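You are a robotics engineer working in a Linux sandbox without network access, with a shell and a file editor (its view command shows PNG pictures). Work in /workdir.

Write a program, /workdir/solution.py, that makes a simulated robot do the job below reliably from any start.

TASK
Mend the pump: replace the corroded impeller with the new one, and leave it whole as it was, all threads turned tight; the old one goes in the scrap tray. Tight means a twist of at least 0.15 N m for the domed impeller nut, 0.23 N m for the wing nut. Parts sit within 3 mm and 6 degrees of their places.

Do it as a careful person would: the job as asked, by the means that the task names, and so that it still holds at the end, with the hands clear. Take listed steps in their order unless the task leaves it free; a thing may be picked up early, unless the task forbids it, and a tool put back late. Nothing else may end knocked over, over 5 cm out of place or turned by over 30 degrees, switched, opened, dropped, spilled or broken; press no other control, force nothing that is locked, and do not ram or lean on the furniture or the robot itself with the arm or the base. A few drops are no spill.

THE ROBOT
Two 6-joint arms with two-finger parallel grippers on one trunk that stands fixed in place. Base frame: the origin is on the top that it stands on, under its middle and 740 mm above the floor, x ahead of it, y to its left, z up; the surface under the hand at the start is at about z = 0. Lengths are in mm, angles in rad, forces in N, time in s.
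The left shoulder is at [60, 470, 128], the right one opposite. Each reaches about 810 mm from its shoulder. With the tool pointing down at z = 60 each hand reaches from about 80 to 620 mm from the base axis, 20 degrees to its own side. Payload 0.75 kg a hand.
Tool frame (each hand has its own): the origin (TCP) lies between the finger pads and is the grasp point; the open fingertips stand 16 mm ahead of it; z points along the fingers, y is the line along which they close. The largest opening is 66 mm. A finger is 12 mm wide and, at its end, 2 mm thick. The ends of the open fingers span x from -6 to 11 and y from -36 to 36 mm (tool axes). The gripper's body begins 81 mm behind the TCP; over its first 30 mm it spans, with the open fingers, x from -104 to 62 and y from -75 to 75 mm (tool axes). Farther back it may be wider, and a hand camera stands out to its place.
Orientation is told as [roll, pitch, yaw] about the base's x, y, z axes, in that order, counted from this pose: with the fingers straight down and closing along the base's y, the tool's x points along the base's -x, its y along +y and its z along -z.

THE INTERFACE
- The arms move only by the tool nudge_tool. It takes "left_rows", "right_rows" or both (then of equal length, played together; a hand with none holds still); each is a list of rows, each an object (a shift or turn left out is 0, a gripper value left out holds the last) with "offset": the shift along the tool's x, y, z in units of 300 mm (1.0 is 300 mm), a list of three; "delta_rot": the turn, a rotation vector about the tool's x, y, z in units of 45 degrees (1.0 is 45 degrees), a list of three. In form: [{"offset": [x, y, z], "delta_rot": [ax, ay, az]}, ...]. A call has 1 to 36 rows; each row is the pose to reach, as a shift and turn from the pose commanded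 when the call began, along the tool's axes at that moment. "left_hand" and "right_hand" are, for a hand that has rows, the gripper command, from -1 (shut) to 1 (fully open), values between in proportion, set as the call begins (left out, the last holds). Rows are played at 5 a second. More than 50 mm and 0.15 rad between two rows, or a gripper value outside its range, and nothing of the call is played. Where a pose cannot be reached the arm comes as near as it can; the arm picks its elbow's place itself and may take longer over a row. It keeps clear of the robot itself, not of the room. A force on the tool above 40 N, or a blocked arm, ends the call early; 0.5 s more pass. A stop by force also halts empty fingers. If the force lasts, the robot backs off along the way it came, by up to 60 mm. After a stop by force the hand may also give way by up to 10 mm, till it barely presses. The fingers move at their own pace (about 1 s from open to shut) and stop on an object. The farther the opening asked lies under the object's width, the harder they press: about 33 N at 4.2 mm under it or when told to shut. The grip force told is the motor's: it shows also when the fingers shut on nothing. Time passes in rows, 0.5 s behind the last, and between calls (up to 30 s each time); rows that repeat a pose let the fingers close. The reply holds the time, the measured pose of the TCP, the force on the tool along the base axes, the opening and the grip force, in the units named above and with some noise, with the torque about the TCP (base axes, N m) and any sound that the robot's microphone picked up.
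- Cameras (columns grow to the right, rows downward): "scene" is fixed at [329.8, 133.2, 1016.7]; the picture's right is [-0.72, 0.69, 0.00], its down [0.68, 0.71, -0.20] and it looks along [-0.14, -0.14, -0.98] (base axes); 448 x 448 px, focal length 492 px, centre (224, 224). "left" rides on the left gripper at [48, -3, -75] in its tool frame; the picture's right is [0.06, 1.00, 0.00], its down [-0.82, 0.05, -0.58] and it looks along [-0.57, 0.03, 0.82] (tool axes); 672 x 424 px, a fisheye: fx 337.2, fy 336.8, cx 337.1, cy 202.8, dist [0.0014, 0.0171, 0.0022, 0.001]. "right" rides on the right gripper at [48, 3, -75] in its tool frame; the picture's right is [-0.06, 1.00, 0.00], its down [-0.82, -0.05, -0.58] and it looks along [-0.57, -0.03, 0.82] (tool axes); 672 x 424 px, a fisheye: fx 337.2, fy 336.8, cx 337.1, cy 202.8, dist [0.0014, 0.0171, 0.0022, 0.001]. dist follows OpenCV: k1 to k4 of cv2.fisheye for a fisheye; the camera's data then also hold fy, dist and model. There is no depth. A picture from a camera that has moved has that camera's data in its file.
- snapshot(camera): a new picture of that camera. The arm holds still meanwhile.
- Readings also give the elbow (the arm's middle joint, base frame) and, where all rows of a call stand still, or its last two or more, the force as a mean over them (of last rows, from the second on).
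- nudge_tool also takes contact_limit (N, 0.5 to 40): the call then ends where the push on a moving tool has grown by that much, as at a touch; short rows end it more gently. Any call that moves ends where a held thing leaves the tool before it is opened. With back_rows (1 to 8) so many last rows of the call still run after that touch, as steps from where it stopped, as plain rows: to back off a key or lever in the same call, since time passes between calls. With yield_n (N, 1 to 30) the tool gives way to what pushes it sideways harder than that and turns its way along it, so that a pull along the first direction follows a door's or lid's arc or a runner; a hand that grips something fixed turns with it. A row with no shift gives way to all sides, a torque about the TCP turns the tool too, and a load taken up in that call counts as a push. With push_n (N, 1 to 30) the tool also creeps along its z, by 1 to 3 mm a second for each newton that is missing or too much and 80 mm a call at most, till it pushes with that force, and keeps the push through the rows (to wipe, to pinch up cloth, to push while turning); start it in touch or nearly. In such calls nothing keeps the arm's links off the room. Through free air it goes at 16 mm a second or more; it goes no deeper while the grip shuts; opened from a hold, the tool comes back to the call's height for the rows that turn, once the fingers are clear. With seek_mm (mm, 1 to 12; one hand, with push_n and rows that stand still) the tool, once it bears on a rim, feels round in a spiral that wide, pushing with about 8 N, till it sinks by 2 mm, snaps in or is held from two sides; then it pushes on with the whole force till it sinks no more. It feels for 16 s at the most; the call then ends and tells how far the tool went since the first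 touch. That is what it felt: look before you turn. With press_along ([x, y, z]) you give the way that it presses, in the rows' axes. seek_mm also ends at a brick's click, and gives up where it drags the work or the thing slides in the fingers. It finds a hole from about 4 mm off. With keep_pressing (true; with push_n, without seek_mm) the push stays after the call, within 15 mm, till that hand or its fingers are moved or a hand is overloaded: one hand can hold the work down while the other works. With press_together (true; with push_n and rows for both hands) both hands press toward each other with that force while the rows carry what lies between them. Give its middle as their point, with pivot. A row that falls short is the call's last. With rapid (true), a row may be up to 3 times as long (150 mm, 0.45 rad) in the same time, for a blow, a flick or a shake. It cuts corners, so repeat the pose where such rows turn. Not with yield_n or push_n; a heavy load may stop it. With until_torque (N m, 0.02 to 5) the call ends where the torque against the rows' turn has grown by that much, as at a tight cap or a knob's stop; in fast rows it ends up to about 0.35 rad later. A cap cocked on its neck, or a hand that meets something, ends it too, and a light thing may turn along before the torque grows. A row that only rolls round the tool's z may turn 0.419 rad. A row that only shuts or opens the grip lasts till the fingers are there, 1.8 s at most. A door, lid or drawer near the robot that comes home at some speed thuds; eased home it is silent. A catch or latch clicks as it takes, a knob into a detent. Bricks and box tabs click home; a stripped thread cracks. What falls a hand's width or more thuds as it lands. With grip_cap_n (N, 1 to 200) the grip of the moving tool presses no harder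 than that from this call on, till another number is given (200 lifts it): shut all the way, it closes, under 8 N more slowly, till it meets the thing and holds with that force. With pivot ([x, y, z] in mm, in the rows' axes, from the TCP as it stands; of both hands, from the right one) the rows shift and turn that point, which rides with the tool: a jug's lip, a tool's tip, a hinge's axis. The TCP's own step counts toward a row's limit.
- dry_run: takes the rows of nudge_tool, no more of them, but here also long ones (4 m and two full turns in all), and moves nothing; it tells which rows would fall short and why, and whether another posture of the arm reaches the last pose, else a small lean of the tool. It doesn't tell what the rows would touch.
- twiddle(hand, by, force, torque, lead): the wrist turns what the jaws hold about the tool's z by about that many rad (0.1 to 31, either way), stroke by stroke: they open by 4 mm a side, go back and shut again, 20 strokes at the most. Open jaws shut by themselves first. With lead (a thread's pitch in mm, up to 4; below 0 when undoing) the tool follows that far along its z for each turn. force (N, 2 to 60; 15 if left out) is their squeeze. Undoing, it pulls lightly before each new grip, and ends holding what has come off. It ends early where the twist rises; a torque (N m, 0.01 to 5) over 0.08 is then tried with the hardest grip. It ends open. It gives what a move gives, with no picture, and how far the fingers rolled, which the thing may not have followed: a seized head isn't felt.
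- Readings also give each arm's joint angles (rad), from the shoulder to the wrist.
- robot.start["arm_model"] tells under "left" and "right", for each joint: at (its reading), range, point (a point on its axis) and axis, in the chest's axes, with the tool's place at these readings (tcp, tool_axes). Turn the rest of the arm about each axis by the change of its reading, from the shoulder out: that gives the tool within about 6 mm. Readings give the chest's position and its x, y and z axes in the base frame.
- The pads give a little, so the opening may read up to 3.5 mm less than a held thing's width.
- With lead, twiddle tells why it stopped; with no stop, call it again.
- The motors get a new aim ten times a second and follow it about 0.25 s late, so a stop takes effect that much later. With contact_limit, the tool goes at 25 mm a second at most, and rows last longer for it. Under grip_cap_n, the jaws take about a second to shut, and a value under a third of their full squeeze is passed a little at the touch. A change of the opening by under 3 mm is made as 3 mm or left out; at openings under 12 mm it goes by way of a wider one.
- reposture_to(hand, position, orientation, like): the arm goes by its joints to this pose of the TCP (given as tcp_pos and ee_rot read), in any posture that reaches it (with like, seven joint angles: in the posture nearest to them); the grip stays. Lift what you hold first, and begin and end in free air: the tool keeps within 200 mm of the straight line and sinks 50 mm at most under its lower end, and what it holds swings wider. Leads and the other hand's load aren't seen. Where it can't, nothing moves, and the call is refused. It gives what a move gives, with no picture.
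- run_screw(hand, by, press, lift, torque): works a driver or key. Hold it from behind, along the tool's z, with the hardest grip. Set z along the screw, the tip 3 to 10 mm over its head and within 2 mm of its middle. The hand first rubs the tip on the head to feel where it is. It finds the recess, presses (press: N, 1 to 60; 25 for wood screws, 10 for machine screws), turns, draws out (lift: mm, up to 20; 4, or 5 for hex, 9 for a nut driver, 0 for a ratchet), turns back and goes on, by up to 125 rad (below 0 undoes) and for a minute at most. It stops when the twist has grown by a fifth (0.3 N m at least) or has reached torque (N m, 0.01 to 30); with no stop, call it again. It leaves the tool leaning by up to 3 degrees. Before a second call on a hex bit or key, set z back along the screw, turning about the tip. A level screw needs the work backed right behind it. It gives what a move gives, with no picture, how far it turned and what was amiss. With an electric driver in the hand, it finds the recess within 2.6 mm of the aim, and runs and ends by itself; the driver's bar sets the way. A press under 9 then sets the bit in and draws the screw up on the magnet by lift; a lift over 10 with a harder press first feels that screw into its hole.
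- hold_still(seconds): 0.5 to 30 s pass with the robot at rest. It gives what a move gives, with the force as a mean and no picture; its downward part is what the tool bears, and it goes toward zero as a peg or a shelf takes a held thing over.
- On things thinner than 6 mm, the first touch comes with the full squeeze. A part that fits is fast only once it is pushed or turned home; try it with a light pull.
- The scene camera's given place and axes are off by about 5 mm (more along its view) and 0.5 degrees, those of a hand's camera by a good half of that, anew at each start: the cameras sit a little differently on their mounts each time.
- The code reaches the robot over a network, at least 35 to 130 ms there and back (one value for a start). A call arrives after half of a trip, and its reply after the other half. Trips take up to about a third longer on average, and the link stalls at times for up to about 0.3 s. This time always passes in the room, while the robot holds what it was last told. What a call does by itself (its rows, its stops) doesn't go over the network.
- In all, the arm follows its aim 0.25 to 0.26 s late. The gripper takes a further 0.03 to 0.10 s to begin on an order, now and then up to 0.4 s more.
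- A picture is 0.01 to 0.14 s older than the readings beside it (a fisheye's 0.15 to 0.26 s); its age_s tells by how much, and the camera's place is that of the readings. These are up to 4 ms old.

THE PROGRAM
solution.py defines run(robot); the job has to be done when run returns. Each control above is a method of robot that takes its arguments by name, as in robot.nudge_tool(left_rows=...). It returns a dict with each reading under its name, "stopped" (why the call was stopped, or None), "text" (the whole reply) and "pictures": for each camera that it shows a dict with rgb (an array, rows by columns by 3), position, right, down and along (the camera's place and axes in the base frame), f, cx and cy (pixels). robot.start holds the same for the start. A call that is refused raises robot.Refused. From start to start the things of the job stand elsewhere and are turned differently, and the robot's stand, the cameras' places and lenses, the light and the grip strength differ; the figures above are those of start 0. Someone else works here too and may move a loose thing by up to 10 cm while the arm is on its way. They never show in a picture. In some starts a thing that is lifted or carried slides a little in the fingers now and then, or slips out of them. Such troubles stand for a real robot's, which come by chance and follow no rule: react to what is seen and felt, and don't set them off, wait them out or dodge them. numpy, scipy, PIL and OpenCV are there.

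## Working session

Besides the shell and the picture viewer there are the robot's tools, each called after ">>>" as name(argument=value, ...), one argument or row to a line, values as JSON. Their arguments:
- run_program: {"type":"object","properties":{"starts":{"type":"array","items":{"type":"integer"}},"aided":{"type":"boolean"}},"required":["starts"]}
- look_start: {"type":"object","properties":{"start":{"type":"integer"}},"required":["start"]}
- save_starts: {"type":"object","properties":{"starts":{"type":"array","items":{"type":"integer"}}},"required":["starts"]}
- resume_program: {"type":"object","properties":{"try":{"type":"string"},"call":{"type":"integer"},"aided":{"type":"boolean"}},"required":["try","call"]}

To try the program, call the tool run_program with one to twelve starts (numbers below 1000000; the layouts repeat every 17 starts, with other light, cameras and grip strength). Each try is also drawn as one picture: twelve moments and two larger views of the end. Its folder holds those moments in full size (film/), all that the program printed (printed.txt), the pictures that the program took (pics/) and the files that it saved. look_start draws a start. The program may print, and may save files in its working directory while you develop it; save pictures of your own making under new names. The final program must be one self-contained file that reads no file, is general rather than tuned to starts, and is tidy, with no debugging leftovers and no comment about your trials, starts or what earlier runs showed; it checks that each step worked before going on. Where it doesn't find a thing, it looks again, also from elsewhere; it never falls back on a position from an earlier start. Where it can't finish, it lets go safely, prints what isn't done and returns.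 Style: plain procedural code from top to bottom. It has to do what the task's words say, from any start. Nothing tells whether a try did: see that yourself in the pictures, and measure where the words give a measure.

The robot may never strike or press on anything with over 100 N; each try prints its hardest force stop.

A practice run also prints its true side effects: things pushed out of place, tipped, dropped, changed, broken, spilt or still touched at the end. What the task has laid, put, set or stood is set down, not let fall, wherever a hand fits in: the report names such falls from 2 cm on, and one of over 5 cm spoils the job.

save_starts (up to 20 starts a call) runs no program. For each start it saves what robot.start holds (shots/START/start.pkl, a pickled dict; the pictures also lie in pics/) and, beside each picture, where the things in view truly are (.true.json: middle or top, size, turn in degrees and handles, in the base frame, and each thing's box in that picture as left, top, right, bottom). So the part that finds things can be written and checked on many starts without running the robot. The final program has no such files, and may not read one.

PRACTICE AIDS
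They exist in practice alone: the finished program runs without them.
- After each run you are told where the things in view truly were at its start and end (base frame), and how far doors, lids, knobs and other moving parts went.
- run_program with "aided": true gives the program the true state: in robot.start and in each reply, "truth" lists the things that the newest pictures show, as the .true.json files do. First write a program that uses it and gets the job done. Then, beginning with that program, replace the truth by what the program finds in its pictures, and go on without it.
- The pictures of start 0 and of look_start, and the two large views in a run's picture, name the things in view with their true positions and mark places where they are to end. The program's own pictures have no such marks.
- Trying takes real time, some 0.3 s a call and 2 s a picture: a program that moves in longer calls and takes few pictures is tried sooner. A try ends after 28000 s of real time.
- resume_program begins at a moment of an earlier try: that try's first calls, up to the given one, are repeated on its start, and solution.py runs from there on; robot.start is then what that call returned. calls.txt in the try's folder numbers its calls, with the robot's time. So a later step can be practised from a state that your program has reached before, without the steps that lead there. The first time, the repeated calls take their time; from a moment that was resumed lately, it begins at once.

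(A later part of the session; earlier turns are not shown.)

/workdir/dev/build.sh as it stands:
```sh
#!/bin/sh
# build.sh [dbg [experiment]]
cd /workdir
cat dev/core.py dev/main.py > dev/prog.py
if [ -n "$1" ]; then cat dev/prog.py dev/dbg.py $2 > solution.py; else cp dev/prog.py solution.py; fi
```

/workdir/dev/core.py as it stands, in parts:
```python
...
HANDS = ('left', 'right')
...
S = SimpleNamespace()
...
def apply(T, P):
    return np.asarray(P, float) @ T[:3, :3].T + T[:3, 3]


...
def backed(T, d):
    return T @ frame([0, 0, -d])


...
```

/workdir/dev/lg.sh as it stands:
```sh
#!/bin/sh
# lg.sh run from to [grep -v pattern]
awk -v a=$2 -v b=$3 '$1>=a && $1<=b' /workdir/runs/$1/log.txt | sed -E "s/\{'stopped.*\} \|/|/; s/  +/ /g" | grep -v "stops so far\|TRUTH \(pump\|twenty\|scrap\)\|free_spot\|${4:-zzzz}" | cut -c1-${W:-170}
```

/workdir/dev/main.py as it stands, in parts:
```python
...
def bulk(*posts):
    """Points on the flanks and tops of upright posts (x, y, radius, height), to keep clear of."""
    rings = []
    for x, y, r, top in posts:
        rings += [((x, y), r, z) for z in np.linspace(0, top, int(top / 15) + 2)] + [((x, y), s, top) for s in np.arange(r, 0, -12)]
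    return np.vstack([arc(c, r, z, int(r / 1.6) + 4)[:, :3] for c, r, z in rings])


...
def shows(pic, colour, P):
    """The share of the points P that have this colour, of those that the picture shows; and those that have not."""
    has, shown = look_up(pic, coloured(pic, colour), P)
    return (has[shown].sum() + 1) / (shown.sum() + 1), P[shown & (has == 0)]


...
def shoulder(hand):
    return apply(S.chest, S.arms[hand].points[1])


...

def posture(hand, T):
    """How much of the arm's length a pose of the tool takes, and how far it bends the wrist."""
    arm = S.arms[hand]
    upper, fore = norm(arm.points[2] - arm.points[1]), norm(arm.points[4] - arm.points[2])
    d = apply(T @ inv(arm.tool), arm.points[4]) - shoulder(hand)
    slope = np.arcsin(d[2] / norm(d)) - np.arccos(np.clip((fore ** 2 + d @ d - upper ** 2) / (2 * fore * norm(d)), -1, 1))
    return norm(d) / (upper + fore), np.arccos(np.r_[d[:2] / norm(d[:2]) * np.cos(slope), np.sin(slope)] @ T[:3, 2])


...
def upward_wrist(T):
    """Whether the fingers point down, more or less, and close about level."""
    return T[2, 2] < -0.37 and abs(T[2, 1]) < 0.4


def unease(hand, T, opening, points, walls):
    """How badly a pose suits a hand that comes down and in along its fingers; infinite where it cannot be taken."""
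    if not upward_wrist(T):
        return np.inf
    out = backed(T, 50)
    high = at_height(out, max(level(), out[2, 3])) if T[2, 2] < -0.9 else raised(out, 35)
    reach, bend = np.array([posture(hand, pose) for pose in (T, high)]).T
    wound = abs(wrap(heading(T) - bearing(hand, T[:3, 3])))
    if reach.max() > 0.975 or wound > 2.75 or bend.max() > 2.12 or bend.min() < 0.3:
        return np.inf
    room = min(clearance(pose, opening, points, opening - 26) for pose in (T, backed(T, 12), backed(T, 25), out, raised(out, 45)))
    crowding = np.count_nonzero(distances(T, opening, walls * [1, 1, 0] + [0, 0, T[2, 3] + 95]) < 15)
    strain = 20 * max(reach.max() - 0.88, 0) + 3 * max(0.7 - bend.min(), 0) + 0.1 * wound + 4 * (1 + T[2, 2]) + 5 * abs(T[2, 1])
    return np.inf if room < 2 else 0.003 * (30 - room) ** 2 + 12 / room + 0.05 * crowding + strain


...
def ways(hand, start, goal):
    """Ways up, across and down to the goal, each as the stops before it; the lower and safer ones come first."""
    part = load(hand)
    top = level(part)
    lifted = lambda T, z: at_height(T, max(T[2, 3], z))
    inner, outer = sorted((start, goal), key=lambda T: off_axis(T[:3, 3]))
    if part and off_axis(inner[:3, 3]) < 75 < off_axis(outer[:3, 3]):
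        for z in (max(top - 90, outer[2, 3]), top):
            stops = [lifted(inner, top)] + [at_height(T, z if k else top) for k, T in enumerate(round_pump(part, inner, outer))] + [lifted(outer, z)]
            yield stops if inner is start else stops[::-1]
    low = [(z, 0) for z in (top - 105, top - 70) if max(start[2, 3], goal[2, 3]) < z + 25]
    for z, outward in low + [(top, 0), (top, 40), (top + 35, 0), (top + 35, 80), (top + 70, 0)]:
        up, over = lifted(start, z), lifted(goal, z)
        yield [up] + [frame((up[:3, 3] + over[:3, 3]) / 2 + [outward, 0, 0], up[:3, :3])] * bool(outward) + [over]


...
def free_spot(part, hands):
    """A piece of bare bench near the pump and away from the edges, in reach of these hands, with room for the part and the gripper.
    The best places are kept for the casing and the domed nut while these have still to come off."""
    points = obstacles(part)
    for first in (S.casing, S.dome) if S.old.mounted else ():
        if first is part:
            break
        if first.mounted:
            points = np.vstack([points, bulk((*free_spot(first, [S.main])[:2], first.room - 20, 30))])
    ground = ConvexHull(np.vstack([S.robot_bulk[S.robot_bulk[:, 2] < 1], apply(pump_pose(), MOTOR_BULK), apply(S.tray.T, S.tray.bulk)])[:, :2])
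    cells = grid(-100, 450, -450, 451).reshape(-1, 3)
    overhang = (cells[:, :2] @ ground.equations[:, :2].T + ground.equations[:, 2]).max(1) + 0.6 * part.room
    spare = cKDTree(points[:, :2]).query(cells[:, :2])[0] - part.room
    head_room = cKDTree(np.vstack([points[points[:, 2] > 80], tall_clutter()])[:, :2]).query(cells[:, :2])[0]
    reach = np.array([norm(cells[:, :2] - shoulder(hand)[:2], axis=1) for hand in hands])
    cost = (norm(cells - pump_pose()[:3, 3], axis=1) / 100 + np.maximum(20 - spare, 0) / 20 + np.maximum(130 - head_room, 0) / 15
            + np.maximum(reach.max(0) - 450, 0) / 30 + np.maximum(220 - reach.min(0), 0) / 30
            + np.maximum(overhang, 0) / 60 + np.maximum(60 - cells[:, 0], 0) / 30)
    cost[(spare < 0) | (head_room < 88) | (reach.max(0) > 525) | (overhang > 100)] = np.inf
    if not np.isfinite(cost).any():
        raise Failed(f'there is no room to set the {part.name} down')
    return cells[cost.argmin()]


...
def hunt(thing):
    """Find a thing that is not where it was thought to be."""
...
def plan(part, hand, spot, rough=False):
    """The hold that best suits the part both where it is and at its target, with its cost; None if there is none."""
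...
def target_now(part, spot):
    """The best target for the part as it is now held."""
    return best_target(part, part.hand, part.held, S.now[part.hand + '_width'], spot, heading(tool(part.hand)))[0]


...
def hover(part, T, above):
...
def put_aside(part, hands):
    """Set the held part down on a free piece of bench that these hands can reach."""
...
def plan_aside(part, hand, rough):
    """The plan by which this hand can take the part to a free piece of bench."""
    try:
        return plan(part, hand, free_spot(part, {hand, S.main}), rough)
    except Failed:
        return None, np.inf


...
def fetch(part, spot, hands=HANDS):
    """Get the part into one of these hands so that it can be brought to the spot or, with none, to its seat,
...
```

```bash
cd /workdir/dev; sed -n 830,1200p main.py; cat dbg.py; cat x33.py
```

```text
def put_aside(part, hands):
    """Set the held part down on a free piece of bench that these hands can reach."""
    T = target_now(part, free_spot(part, hands))
    if T is None:
        raise Failed(f'the {part.name} cannot be set down')
    bare, taken = shows(hover(part, T, 60), 'bare', bulk((*T[:2, 3], part.room - 12, 0)))
    if bare < 0.7 and len(taken) > 8:
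        S.clutter = np.vstack([S.clutter, taken + [0, 0, 40]])
        raise Mishap('its place on the bench is taken')
    set_down(part, T)


def plan_aside(part, hand, rough):
    """The plan by which this hand can take the part to a free piece of bench."""
    try:
        return plan(part, hand, free_spot(part, {hand, S.main}), rough)
    except Failed:
        return None, np.inf


def plan_drag(part):
    """The hand, its pose with the shut fingertips on the part's middle, and the shift that best draws the part into the open."""
    p, edges = middle(part), apply(part.T, part.shape.edges[:, :3])
    p[2] = edges[np.argsort(norm(edges[:, :2] - p[:2], axis=1))[:len(edges) // 4], 2].max()
    points, walls = obstacles(part, *[nut for nut in (*S.wings, S.dome) if not nut.mounted]), tall_clutter()
    fences = surroundings(part, part.T)
    fences, spot, shifts = cKDTree(fences[fences[:, 2] < p[2] + 15, :2]), free_spot(part, [S.main]), []
    for shift in arc(O, 70, 0, 24)[:, :3]:
        room = fences.query(p[:2] + np.outer(np.linspace(0, 1, 8), shift[:2]))[0]
        if room.min() > room[0] - 5 and room[-1] > room[0] + 10:
            shifts.append((norm(p + shift - spot) / 40 - np.minimum(room, 70).mean() / 5, shift))
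    poses = [(hand, downward(p, yaw) @ frame(R=rot([0, tilt, 0])) @ frame([-3.5, 0, -16.3]))
             for hand in HANDS for yaw in np.arange(24) * PI / 12 for tilt in np.arange(-5, 6) * 0.2]
    best, least = None, np.inf
    for cost, hand, T in sorted(((unease(hand, T, 0, points, walls), hand, T) for hand, T in poses), key=lambda option: option[0])[:60]:
        for more, shift in shifts:
            if cost + more < least and all(clearance(frame(s * shift) @ T, 0, points) > 2 for s in np.linspace(0, 1, 6)):
                if all(within_reach(hand, pose) for pose in (T, backed(T, 40), frame(shift) @ T)):
                    best, least = (hand, T, shift), cost + more
    if best is None:
        raise Failed(f'no hand can get at the {part.name}')
    return best


def drag_out(part):
    """Draw a part that cannot be gripped where it lies away from its neighbours."""
    (hand, T, shift), p = plan_drag(part), middle(part)
    travel(hand, backed(T, 30), 0)
    see_loose(look(hand), part)
    T = frame(middle(part) - p) @ T
    move(hand, backed(T, 5), 6)
    part.T, part.lost = frame(shift) @ part.T, True
    move(hand, raised(T, -7), 3, free=False)
    move(hand, frame(shift) @ raised(T, -7), 5, free=False)
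    move(hand, backed(tool(hand), 40), 5, free=False)


def fetch(part, spot, hands=HANDS):
    """Get the part into one of these hands so that it can be brought to the spot or, with none, to its seat,
    by way of the bench if need be; gives its pose there."""
    for _ in range(9):
        if part.hand:
            target = target_now(part, spot) if part.hand in hands else None
            if target is not None:
                return target
            put_aside(part, {part.hand, S.main})
        if part.lost:
            hunt(part)
        if part.mounted and part.threaded:
            unscrew(part)
            continue
        ways = [(hand, *plan(part, hand, spot)) for hand in hands]
        for rough in (False, True)[:1 + part.threaded]:
            if not any(hold for _, hold, _ in ways):
                ways = [(hand, *plan_aside(part, hand, rough)) for hand in HANDS]
        hand, hold, _ = min(ways, key=lambda way: way[2] + (way[0] != S.main))
        if hold is None:
            drag_out(part)
            continue
        hold.cost += 2
        take(part, hand, hold)
        hold.cost -= 2
    raise Failed(f'the {part.name} cannot be brought to its place')


def line_up(part, goal, z):
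    """Bring the held part over its seat, its foot at the height z; goal(z) gives the tool's pose by what is known so far."""
    hand, seen = part.hand, False
    if part is S.casing:
        aside = (shoulder(hand) - pump_pose()[:3, 3]) * [1, 1, 0]
        travel(hand, frame(135 * aside / norm(aside)) @ goal(z + 18))
        seen = see_pump(look(hand))
    for above in (12, 3):
        travel(hand, goal(z + above))
        seen = see_pump(look(hand)) or seen
        if askew(part, part.held):
            raise Mishap(f'the {part.name} has slid in the fingers')
    if not seen:
        raise Mishap('the pump cannot be made out')
    move(hand, goal(z), 4)
    trim(hand, goal(z), 2.5, part.held[:3, 3])


# ---------------------------------------------------------------- threads

def nut_pose(part, yaw):
    return downward(apply(where(part), [0, 0, part.pinch + PAD]), yaw)


def see_wings(pic, part, turns):
    """Find which way a wing nut on its stud is turned, of about these turns from how it was thought to be."""
    fit = fit_near(pic, part.shape, [swung(where(part), a) for a in turns], 12, [1.5, 1.5, 2, 0.015, 0.015, 0.1])
    if fit.score < 0.35:
        raise Mishap('its wings cannot be made out')
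    part.turn = heading(fit.pose) - heading(seat(part))
    return heading(fit.pose)


def sweep(part, wings=None):
    """The lower yaw of a half turn over a nut that the wrist can make, as near along its wings as may be."""
    hand, points = S.main, obstacles(pump=False)
    ways = [(yaw, 0) for yaw in np.arange(24) * PI / 12] if wings is None else [
        (wings + k * PI + off, off) for k in (0, 1) for off in np.arange(-4, 5) * 0.06]
    options = []
    for low, off in ways:
        wound = abs(wrap(S.arms[hand].q[5] - spin(hand) * (low + PI / 2 - heading(tool(hand)))))
        room = min(clearance(downward(apply(seat(part), [0, 0, 19]), low + a), part.opening, points) for a in np.linspace(0, PI, 7))
        options.append((100 * (wound + PI / 2 > 2.95) + 0.01 * (30 - room) ** 2 + 3 * abs(off) + 0.3 * wound, low))
    return min(options)[1]


def regrip(part, low, angle):
    """Open, roll to this angle of the sweep, centre the hand on the nut if it has strayed, and shut."""
    hand = S.main
    roll(hand, wrap(heading(tool(hand)) - low - PI / 2) + PI / 2 - angle, wait=3, opening=part.opening)
    goal = nut_pose(part, low + angle)
    if norm(apply(tool(hand), [0, 0, PAD]) - apply(goal, [0, 0, PAD])) > 1.5:
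        trim(hand, goal, 1.0)
    shut_on(hand, part.width, over=8)


def lag(part, low):
    """How far a wing nut's wings have strayed from the ends of the sweep."""
    return 0.0 if part is S.dome else np.clip(wrap(heading(where(part)) - low, PI), -0.1, 0.1)


def stroke(part, angle, step=0.39, **options):
    """Turn the gripped nut along its thread; gives the twist felt at the end."""
    before = heading(tool(S.main))
    reply = roll(S.main, angle, PITCH, step, **options)
    if reply[S.main + '_width'] < 10:
        raise Mishap('the fingers slid off the nut')
    part.left -= angle
    part.turn += heading(tool(S.main)) - before
    return reply[S.main + '_torque'][2] * np.sign(angle)


def comes_away(hand):
    """Pull lightly: whether the gripped nut follows."""
    free = urge(hand, tool(hand), 3)
    if not free:
        relax(hand)
    return free


def unscrew(part):
    """Take a nut off its thread; it ends in the hand."""
    hand, winged = S.main, part is not S.dome
    travel(hand, raised(nut_pose(part, bearing(hand, seat(part)[:3, 3]) + 0.6), 45), part.opening)
    pic = look(hand)
    see_pump(pic)
    low = sweep(part, see_wings(pic, part, np.arange(0, PI, 0.18)) if winged else None)
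    travel(hand, raised(nut_pose(part, low), 28))
    if not see_pump(look(hand)):
        raise Mishap('the pump cannot be made out')
    move(hand, nut_pose(part, low), 7)
    trim(hand, nut_pose(part, low), 1.0)
    if winged:
        shut_on(hand, part.width)
        stroke(part, -1.2, 0.12)
        angle = wrap(see_wings(look(hand), part, np.arange(-5, 2) * 0.14) - low - 1, PI) + 1
        regrip(part, low, np.clip(angle, 0, 1.5))
        stroke(part, np.clip(angle, 0, 1.5) - PI)
        part.left -= 1.2 - angle
    else:
        for tries in range(10):
            regrip(part, low, 0)
            if stroke(part, -0.36) < 0.13 and tries:
                break
            part.left -= 0.2
    while part.left < THREAD + 8 * PI:
        regrip(part, low, 0)
        stroke(part, lag(part, low) - PI)
        if part.left > THREAD - 1 and comes_away(hand):
            move(hand, raised(tool(hand), 10), 3, free=False)
            return take_over(part, hand, tool(hand) @ inv(grasp(part.pinch, 0, heading(tool(hand)) - heading(where(part)))))
    raise Failed(f'the {part.name} does not come off')


def run_down(part, low, step, rise):
    """Turn a nut in, in these steps near its seat, until the twist has risen by so much; gives the twist of the free thread."""
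    idle, angle = [], 0.0
    while part.left > -3 * PI:
        if angle < 0.05:
            regrip(part, low, PI)
            angle = PI + lag(part, low)
        turn = min(angle, max(part.left - 0.5, step))
        twist_felt = stroke(part, turn, until_torque=0.35) if turn > step else stroke(part, turn, step)
        angle -= turn
        if len(idle) > 2 and twist_felt > np.median(idle) + rise:
            if part.left > 2 * PI:
                raise Mishap('it binds before its seat')
            return np.median(idle)
        if turn > step:
            idle.append(twist_felt)
    raise Mishap('it does not come to bear')


def tighten_dome(part, low, idle):
    """The round nut slips in the fingers, so it gets their full twist in short strokes, each from a new grip."""
    firm = 0
    for tries in range(10):
        regrip(part, low, 1.0)
        firm += stroke(part, 0.36) > idle + 0.16
        if firm >= 3 and tries >= 3:
            return
    if not firm:
        print('The domed nut slips in the fingers and may not be tight enough.')


# ---------------------------------------------------------------- the job

def lay_aside(part):
    if part.lost:
        hunt(part)
    if part.mounted or part.hand or not in_the_open(part, part.T):
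        fetch(part, free_spot(part, [S.main]), [S.main])
        put_aside(part, [S.main])


def scrap(part):
    """Set the part down in the tray, and see that the tray's floor lies all round it."""
    floor = lambda: np.array([*S.tray.T[:2, 3], 4])
    if S.tray.lost:
        hunt(S.tray)
    T = fetch(part, floor())
    hand = part.hand
    if shows(hover(part, T, 110), 'red', bulk((*floor()[:2], 45, 0)))[0] < 0.6:
        hunt(S.tray)
        T = fetch(part, floor())
    set_down(part, T)
    if shows(look(hand), 'red', arc(middle(part), 35, 4, 40)[:, :3])[0] < 0.6:
        hunt(S.tray)
        if (np.abs(apply(inv(S.tray.T), middle(part))[:2]) > [55, 45]).any():
            raise Mishap('it has missed the tray')


def push_on(part):
    """Slide the impeller over its key, or the casing over its studs, down to the seat."""
    fetch(part, None)
    hand = part.hand
    for x, y, turn in ((0, 0, 0), (0, 0, 0), (0.7, 0, 0.06), (-0.7, 0, -0.06), (0, 0.7, -0.12), (0, -0.7, 0.12)):
        offset = upright([x, y, 0], turn if part is S.new else 0.1 * turn)
        goal = lambda z: at_height(seat(part), z) @ offset @ inv(part.held)
        line_up(part, goal, STUD_TOP + 4)
        if part is S.new:
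            move(hand, goal(129), 4)
            trim(hand, goal(129), 2.5, part.held[:3, 3])
        press(hand, 7)
        look(hand)
        if where(part)[2, 3] < part.seat[2] + 4.5:
            break
        move(hand, at_height(tool(hand), goal(STUD_TOP + 10)[2, 3]), 4, free=False)
    else:
        put_aside(part, {hand, S.main})
        part.lost = True
        raise Mishap('it does not go down to its seat')
    release(part)
    if not seen_seated(part, hand):
        part.lost = True
        raise Mishap('it does not sit on its seat')


def screw_on(part):
    """Start a nut on its thread, run it down and tighten it."""
    hand = S.main
    fetch(part, None, [hand])
    low = sweep(part)
    for x, y in ((0, 0), (0, 0), (0.8, 0), (-0.8, 0), (0, 0.8), (0, -0.8)):
        goal = lambda z: downward([*seat(part)[:2, 3], z], low + PI) @ frame([x, y, 0] - part.held[:3, 3])
        line_up(part, goal, STUD_TOP + 4)
        press(hand, 5)
        roll(hand, PI, PITCH, 0.2)
        relax(hand)
        if not comes_away(hand):
            break
        move(hand, raised(tool(hand), 14), 4, free=False)
    else:
        put_aside(part, [hand])
        part.lost = True
        raise Mishap('it does not catch the thread')
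    part.turn = heading(where(part)) - heading(seat(part))
    part.hand, part.mounted, part.left = None, True, THREAD - PI
    if part is S.dome:
        tighten_dome(part, low, run_down(part, low, 0.4, 0.12))
    else:
        run_down(part, low, 0.12, 0.36)
    part.left = 0.0
    relax(hand, 4, opening=part.opening)
    move(hand, raised(tool(hand), 32), 10)
    if not seen_seated(part, hand):
        raise Mishap('it does not sit on its seat')
    part.left = 0.0


def back_off():
    """After a mishap: open the empty hands and rise clear."""
    for hand in HANDS:
        if tool(hand)[2, 3] < level(load(hand)) - 5:
            if not load(hand):
                relax(hand, 4, opening=max(41, S.now[hand + '_width'] + 12))
            move(hand, raised(tool(hand), min(50, level(load(hand)) - tool(hand)[2, 3])), 6, free=False)


def persist(step, *arguments):
    """Do a step, over again after each mishap."""
    for tries in range(8):
        try:
            if tries:
                back_off()
            return step(*arguments)
        except (Mishap, ValueError, S.robot.Refused) as mishap:
            print(f'Mishap: {mishap}.')
    raise Failed('it went wrong too often')


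def clear_away():
    """Set down whatever is still held and take both hands out of the way."""
    for hand in HANDS:
        if load(hand):
            put_aside(load(hand), [hand])
    back_off()
    for hand in HANDS:
        travel(hand, home(hand))


def run(robot):
    wake(robot)
    list_things()
    steps = [('find the pump, the new impeller and the scrap tray', survey)]
    steps += [(f'take the {part.name} off', lay_aside, part) for part in (*S.wings, S.casing, S.dome)]
    steps += [('put the corroded impeller in the scrap tray', scrap, S.old), ('fit the new impeller', push_on, S.new),
              ('screw the domed nut on', screw_on, S.dome), ('put the casing back', push_on, S.casing)]
    steps += [('screw a wing nut on', screw_on, nut) for nut in S.wings] + [('take the hands clear', clear_away)]
    try:
        while steps:
            persist(*steps[0][1:])
            steps.pop(0)
        print('The pump is mended.')
    except Exception as trouble:
        print(f'Stopped: {trouble}. Not done: ' + '; '.join(step[0] for step in steps[:-1]) + '.')
        try:
            persist(clear_away)
        except Exception:
            print('The hands could not be taken clear.')


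# ---------------------------------------------------------------- debugging (never in the final program)
import pickle, sys, time, traceback
np.set_printoptions(precision=1, suppress=True, linewidth=190)
RESUME = None
D = SimpleNamespace(n=0, truth={}, step=-1, depth=0, pics=0, verbose=0, last=None)
_print = print
_log = open('log.txt', 'a', buffering=1)
def log(*a): _print(f"{D.n:4d} {S.now['t']:6.1f} " + '  ' * D.depth, *a, file=_log)
def print(*a):
    log('PRINT', *a); _print(f'[{D.n}]', *a)
    if sys.exc_info()[0] not in (None, Mishap, Failed): log(traceback.format_exc()); _print(traceback.format_exc()[-500:])
def pose_text(T): return f'{T[:3, 3]} yaw {np.degrees(heading(T)):.1f} lean {np.degrees(np.arccos(min(abs(T[2, 2]), 1))):.1f}'
def text_of(a):
    if isinstance(a, SimpleNamespace): return getattr(a, 'name', None) or (f'pic{getattr(a, "n", "")}' if hasattr(a, 'rgb') else 'ns')
    if isinstance(a, np.ndarray): return pose_text(a) if a.shape == (4, 4) else str(a)
    if isinstance(a, (list, tuple, set)): return '[' + ', '.join(map(text_of, a)) + ']' if len(a) < 4 else f'[{len(a)}]'
    if isinstance(a, float): return f'{a:.2f}'
    if isinstance(a, dict): return ''
    return getattr(a, '__name__', None) or str(a)
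def show(h):
    r = S.now
    return f"{h[0]} {pose_text(tool(h))} q6 {S.arms[h].q[5]:.2f} F {r[h+'_wrist_force']} T {r[h+'_torque']} w {r[h+'_width']} g {r[h+'_gripper_force']}"
def note_truth(reply):
    for t in reply.get('truth', []):
        if 'centre' not in t: continue
        v = (*t['centre'], t['yaw'], t.get('tilt'))
        known = D.truth.setdefault(t['name'], [])
        if v not in known[-3:]:
            known.append(v); log('      TRUTH', t['name'], v)
class Counted:
    def __init__(self, robot): self.robot, self.start, self.Refused = robot, robot.start, robot.Refused
    def __getattr__(self, name):
        def f(**a):
            r = getattr(self.robot, name)(**a); D.n += 1
            pickle.dump((D.n, name, a, {k: v for k, v in r.items() if k not in ('pictures', 'text')}), open('replies.pkl', 'ab'))
            note_truth(r)
            more = [l for l in r['text'].split('\n') if not l.startswith(('t:', 'left', 'right', 'chest', 'stops so far'))] if name != 'snapshot' else []
            if r.get('stopped') or more: log('      !!', r.get('stopped'), more)
            return r
        return f
_wake, _list_things, _persist, _snapshot, _search, _run = wake, list_things, persist, snapshot, search, run
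def wake(robot):
    if RESUME: robot.start['pictures'] = pickle.load(open('/workdir/dev/startpics.pkl', 'rb'))
    _wake(Counted(robot)); note_truth(robot.start)
def list_things():
    _list_things()
    if RESUME:
        f = open(f'/workdir/runs/{RESUME[0]}/states.pkl', 'rb')
        while True:
            n, step, st = pickle.load(f)
            if n == RESUME[1]: break
        fresh = [vars(t) for t in S.things]
        st.setdefault('dice', S.dice); vars(S).update(st); D.n, D.skip = n, RESUME[2] if len(RESUME) > 2 else step
        for t, f in zip(S.things, fresh):
            vars(t).update({k: v for k, v in f.items() if k not in ('T', 'hand', 'held', 'lost', 'left', 'mounted', 'turn') or k not in vars(t)})
def persist(step, *a):
    D.step += 1
    if RESUME and D.step < D.skip: return
    if RESUME and D.step == D.skip and 'prepare' in globals(): prepare()
    if D.step >= globals().get('LAST', 99): raise SystemExit
    pickle.dump((D.n, D.step, {k: v for k, v in vars(S).items() if k not in ('robot', 'now')}), open('states.pkl', 'ab'))
    log(f'======== step {D.step}', step.__name__, *map(text_of, a), f'cpu {time.process_time():.0f}')
    return _persist(step, *a)
def snapshot(camera):
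    pic = _snapshot(camera); pic.n = D.n
    pickle.dump({k: v for k, v in vars(pic).items() if k not in ('tones', 'grain', 'rgb', 'tints')} | dict(x=S.x.copy(), t=S.now['t']), open('pics.pkl', 'ab'))
    return pic
def search(pic, guesses, thing, reach, spread, tries=4):
    fit = _search(pic, guesses, thing, reach, spread, tries); D.last = fit
    name = next((k for k, v in globals().items() if v is thing), 'pump')
    log(f'  fit {name} pic{getattr(pic, "n", "")} score {fit.score:.2f} n {fit.count} {pose_text(pic.pose @ fit.T)} off {untwist(inv(guesses[0]) @ fit.T, thing.middle) * [1, 1, 1, 57, 57, 57] if len(guesses) == 1 else ""}')
    if fit.count: pickle.dump((getattr(pic, 'n', 0), name, fit.T, fit.edges, fit.score), open('fits.pkl', 'ab'))
    return fit
def traced(name, enter=True, after=None):
    inner = globals()[name]
    def outer(*a, **k):
        if enter: log('>', name, *map(text_of, a)); D.depth += 1
        try: r = inner(*a, **k)
        finally: D.depth -= enter
        if after: log('<' if enter else '-', name, *([] if enter else map(text_of, a)), '=>', text_of(r), after(*a))
        return r
    outer.__name__ = name
    globals()[name] = outer
for _n in ('hunt', 'inspect', 'take', 'set_down', 'put_aside', 'unscrew', 'run_down', 'tighten_dome', 'back_off', 'release', 'hover', 'drag_out'): traced(_n)
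for _n in ('plan', 'plan_drag', 'free_spot', 'target_now', 'sweep', 'back_on_pump', 'see_loose', 'find', 'keyed_side'): traced(_n, False, lambda *a: '')
for _n in ('travel', 'press', 'comes_away'): traced(_n, False, lambda h, *a: '| ' + show(h))
traced('trim', False, lambda h, goal, w, p=(0, 0, 15): f'| miss {gap(tool(h) @ frame(p), goal @ frame(p)) * [1, 1, 1, 57, 57, 57]}')
traced('shut_on', False, lambda h, *a: show(h))
traced('stroke', False, lambda p, *a: f'left {p.left / PI:.2f}pi ' + show(S.main))
traced('line_up', True, lambda p, *a: pose_text(inv(seat(p)) @ where(p)))
def run(robot):
    try: _run(robot)
    except SystemExit: pass
    except Exception:
        log(traceback.format_exc()); _print(traceback.format_exc()[-600:])
    pickle.dump((D.n, 99, {k: v for k, v in vars(S).items() if k not in ('robot', 'now')}), open('states.pkl', 'ab'))
    _print(f"end t {S.now['t']} calls {D.n} cpu {time.process_time():.0f}")
RESUME = ('046_start254', 272, 5)
LAST = 6
```

```bash
cd /workdir/dev; cp core.py core_054.py; cp main.py main_054.py
python - <<'E'
import re
s=open('main.py').read()
def rep(a,b,n=1):
    global s
    assert s.count(a)==n,(a,s.count(a))
    s=s.replace(a,b)
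rep('''def posture(hand, T):
    """How much of the arm's length a pose of the tool takes, and how far it bends the wrist."""
    arm = S.arms[hand]
    upper, fore = norm(arm.points[2] - arm.points[1]), norm(arm.points[4] - arm.points[2])
    d = apply(T @ inv(arm.tool), arm.points[4]) - shoulder(hand)
''','''def wrist(hand, T):
    return apply(T @ inv(S.arms[hand].tool), S.arms[hand].points[4])


def posture(hand, T):
    """How much of the arm's length a pose of the tool takes, and how far it bends the wrist."""
    arm = S.arms[hand]
    upper, fore = norm(arm.points[2] - arm.points[1]), norm(arm.points[4] - arm.points[2])
    d = wrist(hand, T) - shoulder(hand)
''')
rep('''    if not upward_wrist(T):
        return np.inf
    out = backed(T, 50)
''','''    x, y, _ = wrist(hand, T)
    past_the_mast = x < 45 and y * shoulder(hand)[1] < 0
    if past_the_mast or not upward_wrist(T):
        return np.inf
    out = backed(T, 50)
''')
rep("(top + 35, 80), (top + 70, 0)]","(top + 35, 80), (top + 35, 150), (top + 70, 0)]")
rep("(reach.max(0) > 525)","(reach.max(0) > 600)")
rep('''def plan_aside(part, hand, rough):
    """The plan by which this hand can take the part to a free piece of bench."""
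    try:
        return plan(part, hand, free_spot(part, {hand, S.main}), rough)''','''def plan_aside(part, hand, taker, rough):
    """The plan by which this hand can take the part to a free piece of bench that the taker reaches too."""
    try:
        return plan(part, hand, free_spot(part, {hand, taker}), rough)''')
rep('''    for _ in range(9):
        if part.hand:
            target = target_now(part, spot) if part.hand in hands else None
            if target is not None:
                return target
            put_aside(part, {part.hand, S.main})''','''    taker = S.main if S.main in hands else hands[0]
    for _ in range(9):
        if part.hand:
            target = target_now(part, spot) if part.hand in hands else None
            if target is not None:
                return target
            put_aside(part, {part.hand, taker})''')
rep("plan_aside(part, hand, rough)) for hand in HANDS]","plan_aside(part, hand, taker, rough)) for hand in HANDS]")
rep('''    floor = lambda: np.array([*S.tray.T[:2, 3], 4])
    if S.tray.lost:
        hunt(S.tray)
    T = fetch(part, floor())
    hand = part.hand
    if shows(hover(part, T, 110), 'red', bulk((*floor()[:2], 45, 0)))[0] < 0.6:
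        hunt(S.tray)
        T = fetch(part, floor())
''','''    floor = lambda: np.array([*S.tray.T[:2, 3], 4])
    if S.tray.lost:
        hunt(S.tray)
    hand = min(HANDS, key=lambda hand: norm(shoulder(hand) - floor()))
    T = fetch(part, floor(), [hand])
    if shows(hover(part, T, 110), 'red', bulk((*floor()[:2], 45, 0)))[0] < 0.6:
        hunt(S.tray)
        T = fetch(part, floor(), [hand])
''')
open('main.py','w').write(s)
E
cat > x33.py <<'E'
RESUME = ('046_start254', 272, 5)
LAST = 6
E
./build.sh dbg dev/x33.py; cd ..; python -c "import ast;ast.parse(open('solution.py').read())"; ls runs | tail -20
```

```text
048_start309
048_start310
048_start311
049_start312
049_start313
049_start314
049_start315
049_start316
049_start317
049_start318
049_start319
049_start320
049_start321
049_start322
049_start323
050_start319
051_start319
052_start319
053_start200
054_start254
```

>>> resume_program(
  try="046_start254",
  call=272,
  aided=true,
)

```text
start 254: the program ran to its end; ended at 709 s after 66 calls; force stops 0; side effects: none; picture: runs/055_start254/film.png
truly, at the start (base frame, mm): new impeller middle [162.0, 134.0, 10.0], turned 163.0 degrees; blue pump casing middle [78.0, -70.0, 125.0], turned 90.0 degrees; domed impeller nut middle [90.0, -70.0, 136.0], turned 90.0 degrees; wing nut middle [90.0, -128.0, 138.0], turned 90.0 degrees; wing nut middle [90.0, -12.0, 138.0], turned 90.0 degrees; scrap tray middle [11.0, 268.0, 16.0], turned 83.0 degrees
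truly, at the end (base frame, mm): shaft seal middle [90.0, -70.0, 103.0], turned 90.0 degrees; new impeller middle [162.0, 134.0, 10.0], turned 163.0 degrees; blue pump casing middle [117.0, -261.0, 29.0], turned 90.0 degrees; domed impeller nut middle [218.0, -192.0, 10.0], turned 64.0 degrees; wing nut middle [220.0, -330.0, 11.0], turned 80.0 degrees; wing nut middle [19.0, -240.0, 11.0], turned 120.0 degrees; corroded impeller middle [19.0, 268.0, 14.0], turned 160.0 degrees; scrap top [11.0, 267.0, 4.0], turned 83.0 degrees; scrap tray middle [11.0, 267.0, 16.0], turned 83.0 degrees; pump leaflet middle [-197.0, -49.0, 133.0], turned 90.0 degrees
[310] Mishap: the corroded impeller is not where it was.
end t 704.2 calls 338 cpu 28
```

```bash
cd /workdir/dev; W=200 ./lg.sh 055_start254 0 999 'fit|TRUTH' | head -90
cat > x33.py <<'E'
RESUME = ('046_start200', 275, 5)
LAST = 6
E
./build.sh dbg dev/x33.py
```

```text
 0 585.3 fit pump pic score 0.00 n 0 [300.7 394.3 322. ] yaw 0.3 lean 3.7 off 
 0 585.3 fit pump pic score 0.00 n 0 [ 49.8 -24. 162.3] yaw -33.1 lean 1.2 off 
 0 585.3 TRUTH shaft seal (90.0, -70.0, 103.0, 90.0, 0)
 0 585.3 TRUTH new impeller (162.0, 134.0, 10.0, 163.0, 0)
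 0 585.3 TRUTH blue pump casing (117.0, -261.0, 29.0, 90.0, 0)
 0 585.3 TRUTH domed impeller nut (218.0, -192.0, 10.0, 64.0, 0)
 0 585.3 TRUTH wing nut (220.0, -330.0, 11.0, 80.0, 0)
 0 585.3 TRUTH wing nut (19.0, -240.0, 11.0, 120.0, 0)
 0 585.3 TRUTH corroded impeller (52.0, -23.0, 92.0, 154.0, 162)
 272 585.3 ======== step 5 scrap corroded impeller cpu 1
 272 585.3 - plan corroded impeller left [ 18. 266.9 4. ] => [None, inf] 
 272 585.3 - plan corroded impeller left [220. 50. 0.] False => [None, inf] 
 272 585.3 - plan corroded impeller right [230. 0. 0.] False => [None, inf] 
 272 585.3 > drag_out corroded impeller
 272 585.3 - plan_drag corroded impeller => [right, [ 59.6 -24.5 120.5] yaw -30.0 lean 11.5, [-42.6 -55.5 0. ]] 
 273 589.7 - travel right [ 64.7 -27.5 149.9] yaw -30.0 lean 11.5 0 => None | r [ 65.9 -27.7 151.1] yaw -30.0 lean 11.5 q6 2.00 F [-0.1, -0.2, 1.0] T [-0.04, 0.01, 0.0] w 0.0 g 18.3
 274 589.7 fit IMPELLER pic274 score 0.50 n 101 [ 52.1 -21.3 103.2] yaw 102.6 lean 18.5 off [ 0.5 -1.3 0.4 -0.2 0.4 -1.9]
 274 589.7 - see_loose pic274 corroded impeller => True 
 276 591.9 TRUTH corroded impeller (52.0, -23.0, 92.0, 155.0, 161)
 277 593.9 TRUTH corroded impeller (41.0, -41.0, 91.0, 127.0, 153)
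 278 600.8 > hunt corroded impeller
 279 602.8 - travel right [-11. -58.4 225. ] yaw -38.1 lean 0.0 66 => None | r [-12.3 -59.6 223. ] yaw -37.7 lean 0.3 q6 2.45 F [0.3, -3.3, -0.6] T [0.01, -0.01, 0.03] w 66.1 g 0.0
 280 602.8 fit IMPELLER pic280 score 0.48 n 142 [ 32.4 -37.8 118. ] yaw 50.9 lean 0.1 off 
 280 602.8 - find corroded impeller [pic280] [] [ 12.6 -76.9 93.7] 200 => True 
 280 602.8 > inspect corroded impeller
 281 606.5 - travel right [ 56.5 -51.7 158.9] yaw -30.0 lean 28.6 42 => None | r [ 58.5 -50. 162.8] yaw -30.0 lean 28.3 q6 1.76 F [-0.2, -0.6, 0.5] T [-0.07, -0.03, -0.01] w 41.9 g 0.1
 282 606.5 fit IMPELLER pic282 score 0.33 n 130 [ 37.1 -41.3 115. ] yaw 49.2 lean 0.3 off [-0.2 -5.9 3.1 0.2 0.2 1.7]
 282 606.5 fit IMPELLER pic282 score 0.27 n 333 [ 41.1 -40.7 95.7] yaw 8.7 lean 0.9 off 
 282 606.5 fit IMPELLER pic282 score 0.48 n 133 [ 48.7 -41.5 112.8] yaw 4.7 lean 15.6 off 
 282 606.5 fit IMPELLER pic282 score 0.48 n 130 [ 44.3 -40.9 101.3] yaw -6.3 lean 33.5 off 
 282 606.5 fit IMPELLER pic282 score 0.63 n 149 [ 39.3 -40.9 102.2] yaw 4.7 lean 27.8 off 
 282 606.5 fit IMPELLER pic282 score 0.67 n 150 [ 39.1 -40.7 101.7] yaw 7.7 lean 28.1 off 
 282 606.5 - see_loose pic282 corroded impeller => True 
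 282 606.5 - plan corroded impeller left [ 18. 266.9 4. ] => [None, inf] 
 282 606.5 - plan corroded impeller left [220. 50. 0.] False => [None, inf] 
 282 606.5 - plan corroded impeller right [230. 0. 0.] False => [ns, 64.52] 
 282 606.5 > take corroded impeller right ns
 283 615.2 - travel right [ 34.1 -66.9 154.7] yaw -47.9 lean 24.2 66 => None | r [ 34.4 -69.5 151.3] yaw -48.2 lean 23.4 q6 2.72 F [0.2, 0.6, 1.0] T [0.04, -0.02, 0.0] w 66.1 g 0.0
 284 615.2 fit IMPELLER pic284 score 0.64 n 141 [ 37.9 -40.2 101.7] yaw 6.3 lean 28.2 off [ 1. 0.5 -0.6 0.7 0. 1.2]
 284 615.2 - see_loose pic284 corroded impeller => True 
 285 617.1 - travel right [ 37.6 -53.5 123.7] yaw -49.3 lean 24.2 66 => None | r [ 38.1 -53. 122.8] yaw -49.0 lean 24.2 q6 2.76 F [-0.1, 0.6, 0.7] T [-0.03, 0.02, 0.01] w 66.1 g 0.0
 286 617.1 fit IMPELLER pic286 score 0.58 n 127 [ 38.1 -39.9 101. ] yaw 5.6 lean 28.4 off [ 0.1 0.2 0.8 0.8 -0.1 0.3]
 286 617.1 - see_loose pic286 corroded impeller => True 
 289 620.8 - trim right [ 40.3 -47.1 108.5] yaw -49.7 lean 23.8 1.00 => None | miss [-0.5 0.3 0.6 0.3 0.2 0.3]
 290 622.4 - shut_on right 55 2.50 => None r [ 40.7 -47.7 107.9] yaw -50.0 lean 23.5 q6 2.80 F [-0.1, -0.6, 0.1] T [-0.03, 0.05, 0.03] w 54.9 g 32.5
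 291 622.4 fit IMPELLER pic291 score 0.67 n 99 [ 38.2 -39.7 100.3] yaw 5.8 lean 28.3 off [ 0.3 0.3 0.6 0.6 0. -0.5]
 291 622.4 fit IMPELLER pic291 score 0.67 n 104 [ 38.2 -39.5 100.3] yaw 6.1 lean 28.8 off 
 292 622.4 TRUTH corroded impeller (33.0, -55.0, 130.0, 127.0, 153)
 292 624.5 > put_aside corroded impeller [left, right]
 292 624.5 - target_now corroded impeller [230. 0. 0.] => [230. 0. 20.3] yaw 30.0 lean 0.0 
 292 624.5 > hover corroded impeller [230. 0. 20.3] yaw 30.0 lean 0.0 60
 293 624.5 TRUTH corroded impeller (232.0, 1.0, 74.0, 153.0, 176)
 293 629.2 - travel right [238.6 -5.3 85.6] yaw -30.7 lean 28.6 => None | r [243.2 -4.9 90.3] yaw -30.6 lean 28.5 q6 1.43 F [0.5, -0.2, -1.0] T [-0.05, -0.01, 0.01] w 54.9 g 32.9
 294 629.2 fit IMPELLER pic294 score 0.66 n 100 [234.5 0.5 85. ] yaw 30.3 lean 1.3 off [ 0.1 0. -0.1 0.3 -0.2 -0. ]
 294 629.2 fit IMPELLER pic294 score 0.66 n 100 [234.5 0.5 85. ] yaw 29.9 lean 1.7 off 
 294 629.2 > set_down corroded impeller [230. 0. 20.3] yaw 30.0 lean 0.0
 294 629.2 > hover corroded impeller [230. 0. 20.3] yaw 30.0 lean 0.0 14
 295 629.2 TRUTH corroded impeller (226.0, 0.0, 22.0, 152.0, 176)
 295 631.4 - travel right [238.8 -5.3 39.4] yaw -30.7 lean 28.9 => None | r [237.9 -5.7 37.7] yaw -30.8 lean 29.1 q6 1.37 F [-1.6, -1.1, -0.4] T [0.0, 0.0, -0.03] w 54.9 g 33.4
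 296 631.4 fit IMPELLER pic296 score 0.64 n 101 [229.1 -0.6 32.8] yaw 30.1 lean 0.3 off [-0. -0. -0.1 0.2 -0.2 -0.1]
 296 631.4 fit IMPELLER pic296 score 0.62 n 106 [229. -0.6 32.9] yaw 29.7 lean 1.1 off 
 297 631.4 TRUTH corroded impeller (227.0, 2.0, 15.0, 152.0, 176)
 298 633.1 TRUTH corroded impeller (227.0, 2.0, 12.0, 152.0, 176)
 299 634.5 TRUTH corroded impeller (227.0, 3.0, 11.0, 152.0, 177)
 300 635.9 TRUTH corroded impeller (227.0, 3.0, 10.0, 152.0, 178)
 301 637.5 TRUTH corroded impeller (227.0, 3.0, 10.0, 152.0, 179)
 301 638.8 - press right 4.50 => None | r [238.2 -2.7 25.8] yaw -30.9 lean 29.6 q6 1.35 F [-0.2, -1.2, 7.2] T [-0.05, 0.1, -0.02] w 54.9 g 33.3
 301 638.8 > release corroded impeller
 303 639.8 TRUTH corroded impeller (227.0, 3.0, 10.0, 152.0, 180)
 305 643.0 fit IMPELLER pic305 score 0.56 n 139 [230.3 2.2 21.8] yaw 29.1 lean 0.5 off [-0.6 -0.9 -0.9 -0.4 -0.3 0.8]
 305 643.0 fit IMPELLER pic305 score 0.60 n 135 [230.3 2.2 21.8] yaw 3.0 lean 0.6 off 
 305 643.0 - see_loose pic305 corroded impeller => True 
 305 643.0 - plan corroded impeller left [ 18. 266.9 4. ] => [ns, 57.96] 
 305 643.0 > take corroded impeller left ns
 306 650.0 - travel right [ 310. -399.5 320. ] yaw -0.0 lean 0.0 => None | r [ 303.9 -399. 325.5] yaw 0.3 lean 1.4 q6 0.32 F [0.4, -1.1, -1.1] T [0.01, -0.02, -0.06] w 65.9 g 0.0
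 307 654.5 - travel left [225. 10.4 79.6] yaw -57.0 lean 11.5 66 => None | l [223.1 6.9 78.3] yaw -57.3 lean 11.6 q6 0.30 F [-0.3, -1.4, 1.4] T [0.04, 0.02, -0.03] w 65.5 g 0.1
 308 654.5 fit IMPELLER pic308 score 0.60 n 145 [228.7 4.3 20.9] yaw 1.9 lean 1.0 off [ 1.4 2.2 0.9 -0.7 -0.8 1.1]
 308 654.5 - see_loose pic308 corroded impeller => True 
 309 654.5 TRUTH corroded impeller (230.0, 55.0, 10.0, 151.0, 180)
 309 656.3 - travel left [227.3 6.9 45.4] yaw -58.1 lean 11.5 66 => None | l [229.2 7.7 46.8] yaw -57.7 lean 11.3 q6 0.27 F [-0.6, -0.9, 0.9] T [0.05, -0.02, 0.01] w 65.5 g 0.0
 310 656.3 fit IMPELLER pic310 score 0.08 n 141 [224.7 1.2 20.8] yaw 1.9 lean 0.1 off [ 4.3 -3. 0.1 0.1 0. 0.1]
 310 656.3 - see_loose pic310 corroded impeller => False 
 310 656.3 PRINT Mishap: the corroded impeller is not where it was.
 310 656.3 > back_off
 312 660.7 > hunt corroded impeller
 313 666.6 - travel left [216.1 -22.8 225. ] yaw 64.9 lean 0.0 66 => None | l [218.3 -23.8 223.2] yaw 64.6 lean 0.2 q6 2.40 F [-2.0, 4.8, -1.9] T [-0.05, 0.01, -0.01] w 65.5 g 0.1
 314 666.6 fit IMPELLER pic314 score 0.52 n 154 [233.2 56.7 19.2] yaw -2.6 lean 0.3 off 
 314 666.6 - find corroded impeller [pic314] [] [228.8 4.4 10.9] 200 => True 
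 314 666.6 > inspect corroded impeller
 315 670.9 - travel left [233.2 56.8 67.2] yaw 90.0 lean 0.0 42 => None | l [229.8 58.4 67.7] yaw 90.6 lean 0.5 q6 2.77 F [-0.2, -1.0, -0.4] T [0.02, 0.05, -0.02] w 41.6 g 0.0
```

>>> resume_program(
  try="046_start200",
  call=275,
  aided=true,
)

```text
start 200: the program ran to its end; ended at 751 s after 69 calls; force stops 0; side effects: none; picture: runs/056_start200/film.png
truly, at the start (base frame, mm): new impeller middle [174.0, 224.0, 10.0], turned 54.0 degrees; blue pump casing middle [172.0, 70.0, 125.0], turned -90.0 degrees; domed impeller nut middle [160.0, 70.0, 136.0], turned -90.0 degrees; wing nut middle [160.0, 128.0, 138.0], turned -90.0 degrees; wing nut middle [160.0, 12.0, 138.0], turned -90.0 degrees; corroded impeller middle [160.0, 70.0, 117.0], turned -90.0 degrees; scrap top [167.0, -306.0, 4.0], turned -62.0 degrees; pump leaflet middle [430.0, 74.0, 133.0], turned -106.0 degrees; scrap tray middle [167.0, -306.0, 16.0], turned -62.0 degrees; twenty tooth gear middle [400.0, 350.0, 10.0], turned -82.0 degrees
truly, at the end (base frame, mm): shaft seal middle [160.0, 70.0, 103.0], turned -90.0 degrees; new impeller middle [174.0, 224.0, 10.0], turned 54.0 degrees; blue pump casing middle [54.0, 211.0, 29.0], turned -90.0 degrees; domed impeller nut middle [198.0, 310.0, 10.0], turned -82.0 degrees; wing nut middle [244.0, 251.0, 11.0], turned -145.0 degrees; wing nut middle [130.0, 289.0, 11.0], turned -60.0 degrees; corroded impeller middle [166.0, -310.0, 14.0], turned -21.0 degrees; scrap top [167.0, -306.0, 4.0], turned -62.0 degrees; scrap tray middle [167.0, -306.0, 16.0], turned -62.0 degrees; twenty tooth gear middle [400.0, 350.0, 10.0], turned -82.0 degrees; pump leaflet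 middle [430.0, 74.0, 133.0], turned -106.0 degrees
[314] Mishap: the corroded impeller is not where it was.
end t 750.7 calls 344 cpu 29
```

```bash
cd /workdir/dev; ./build.sh dbg; cp core.py core_057.py; cp main.py main_057.py
```

```text
(no output)
```

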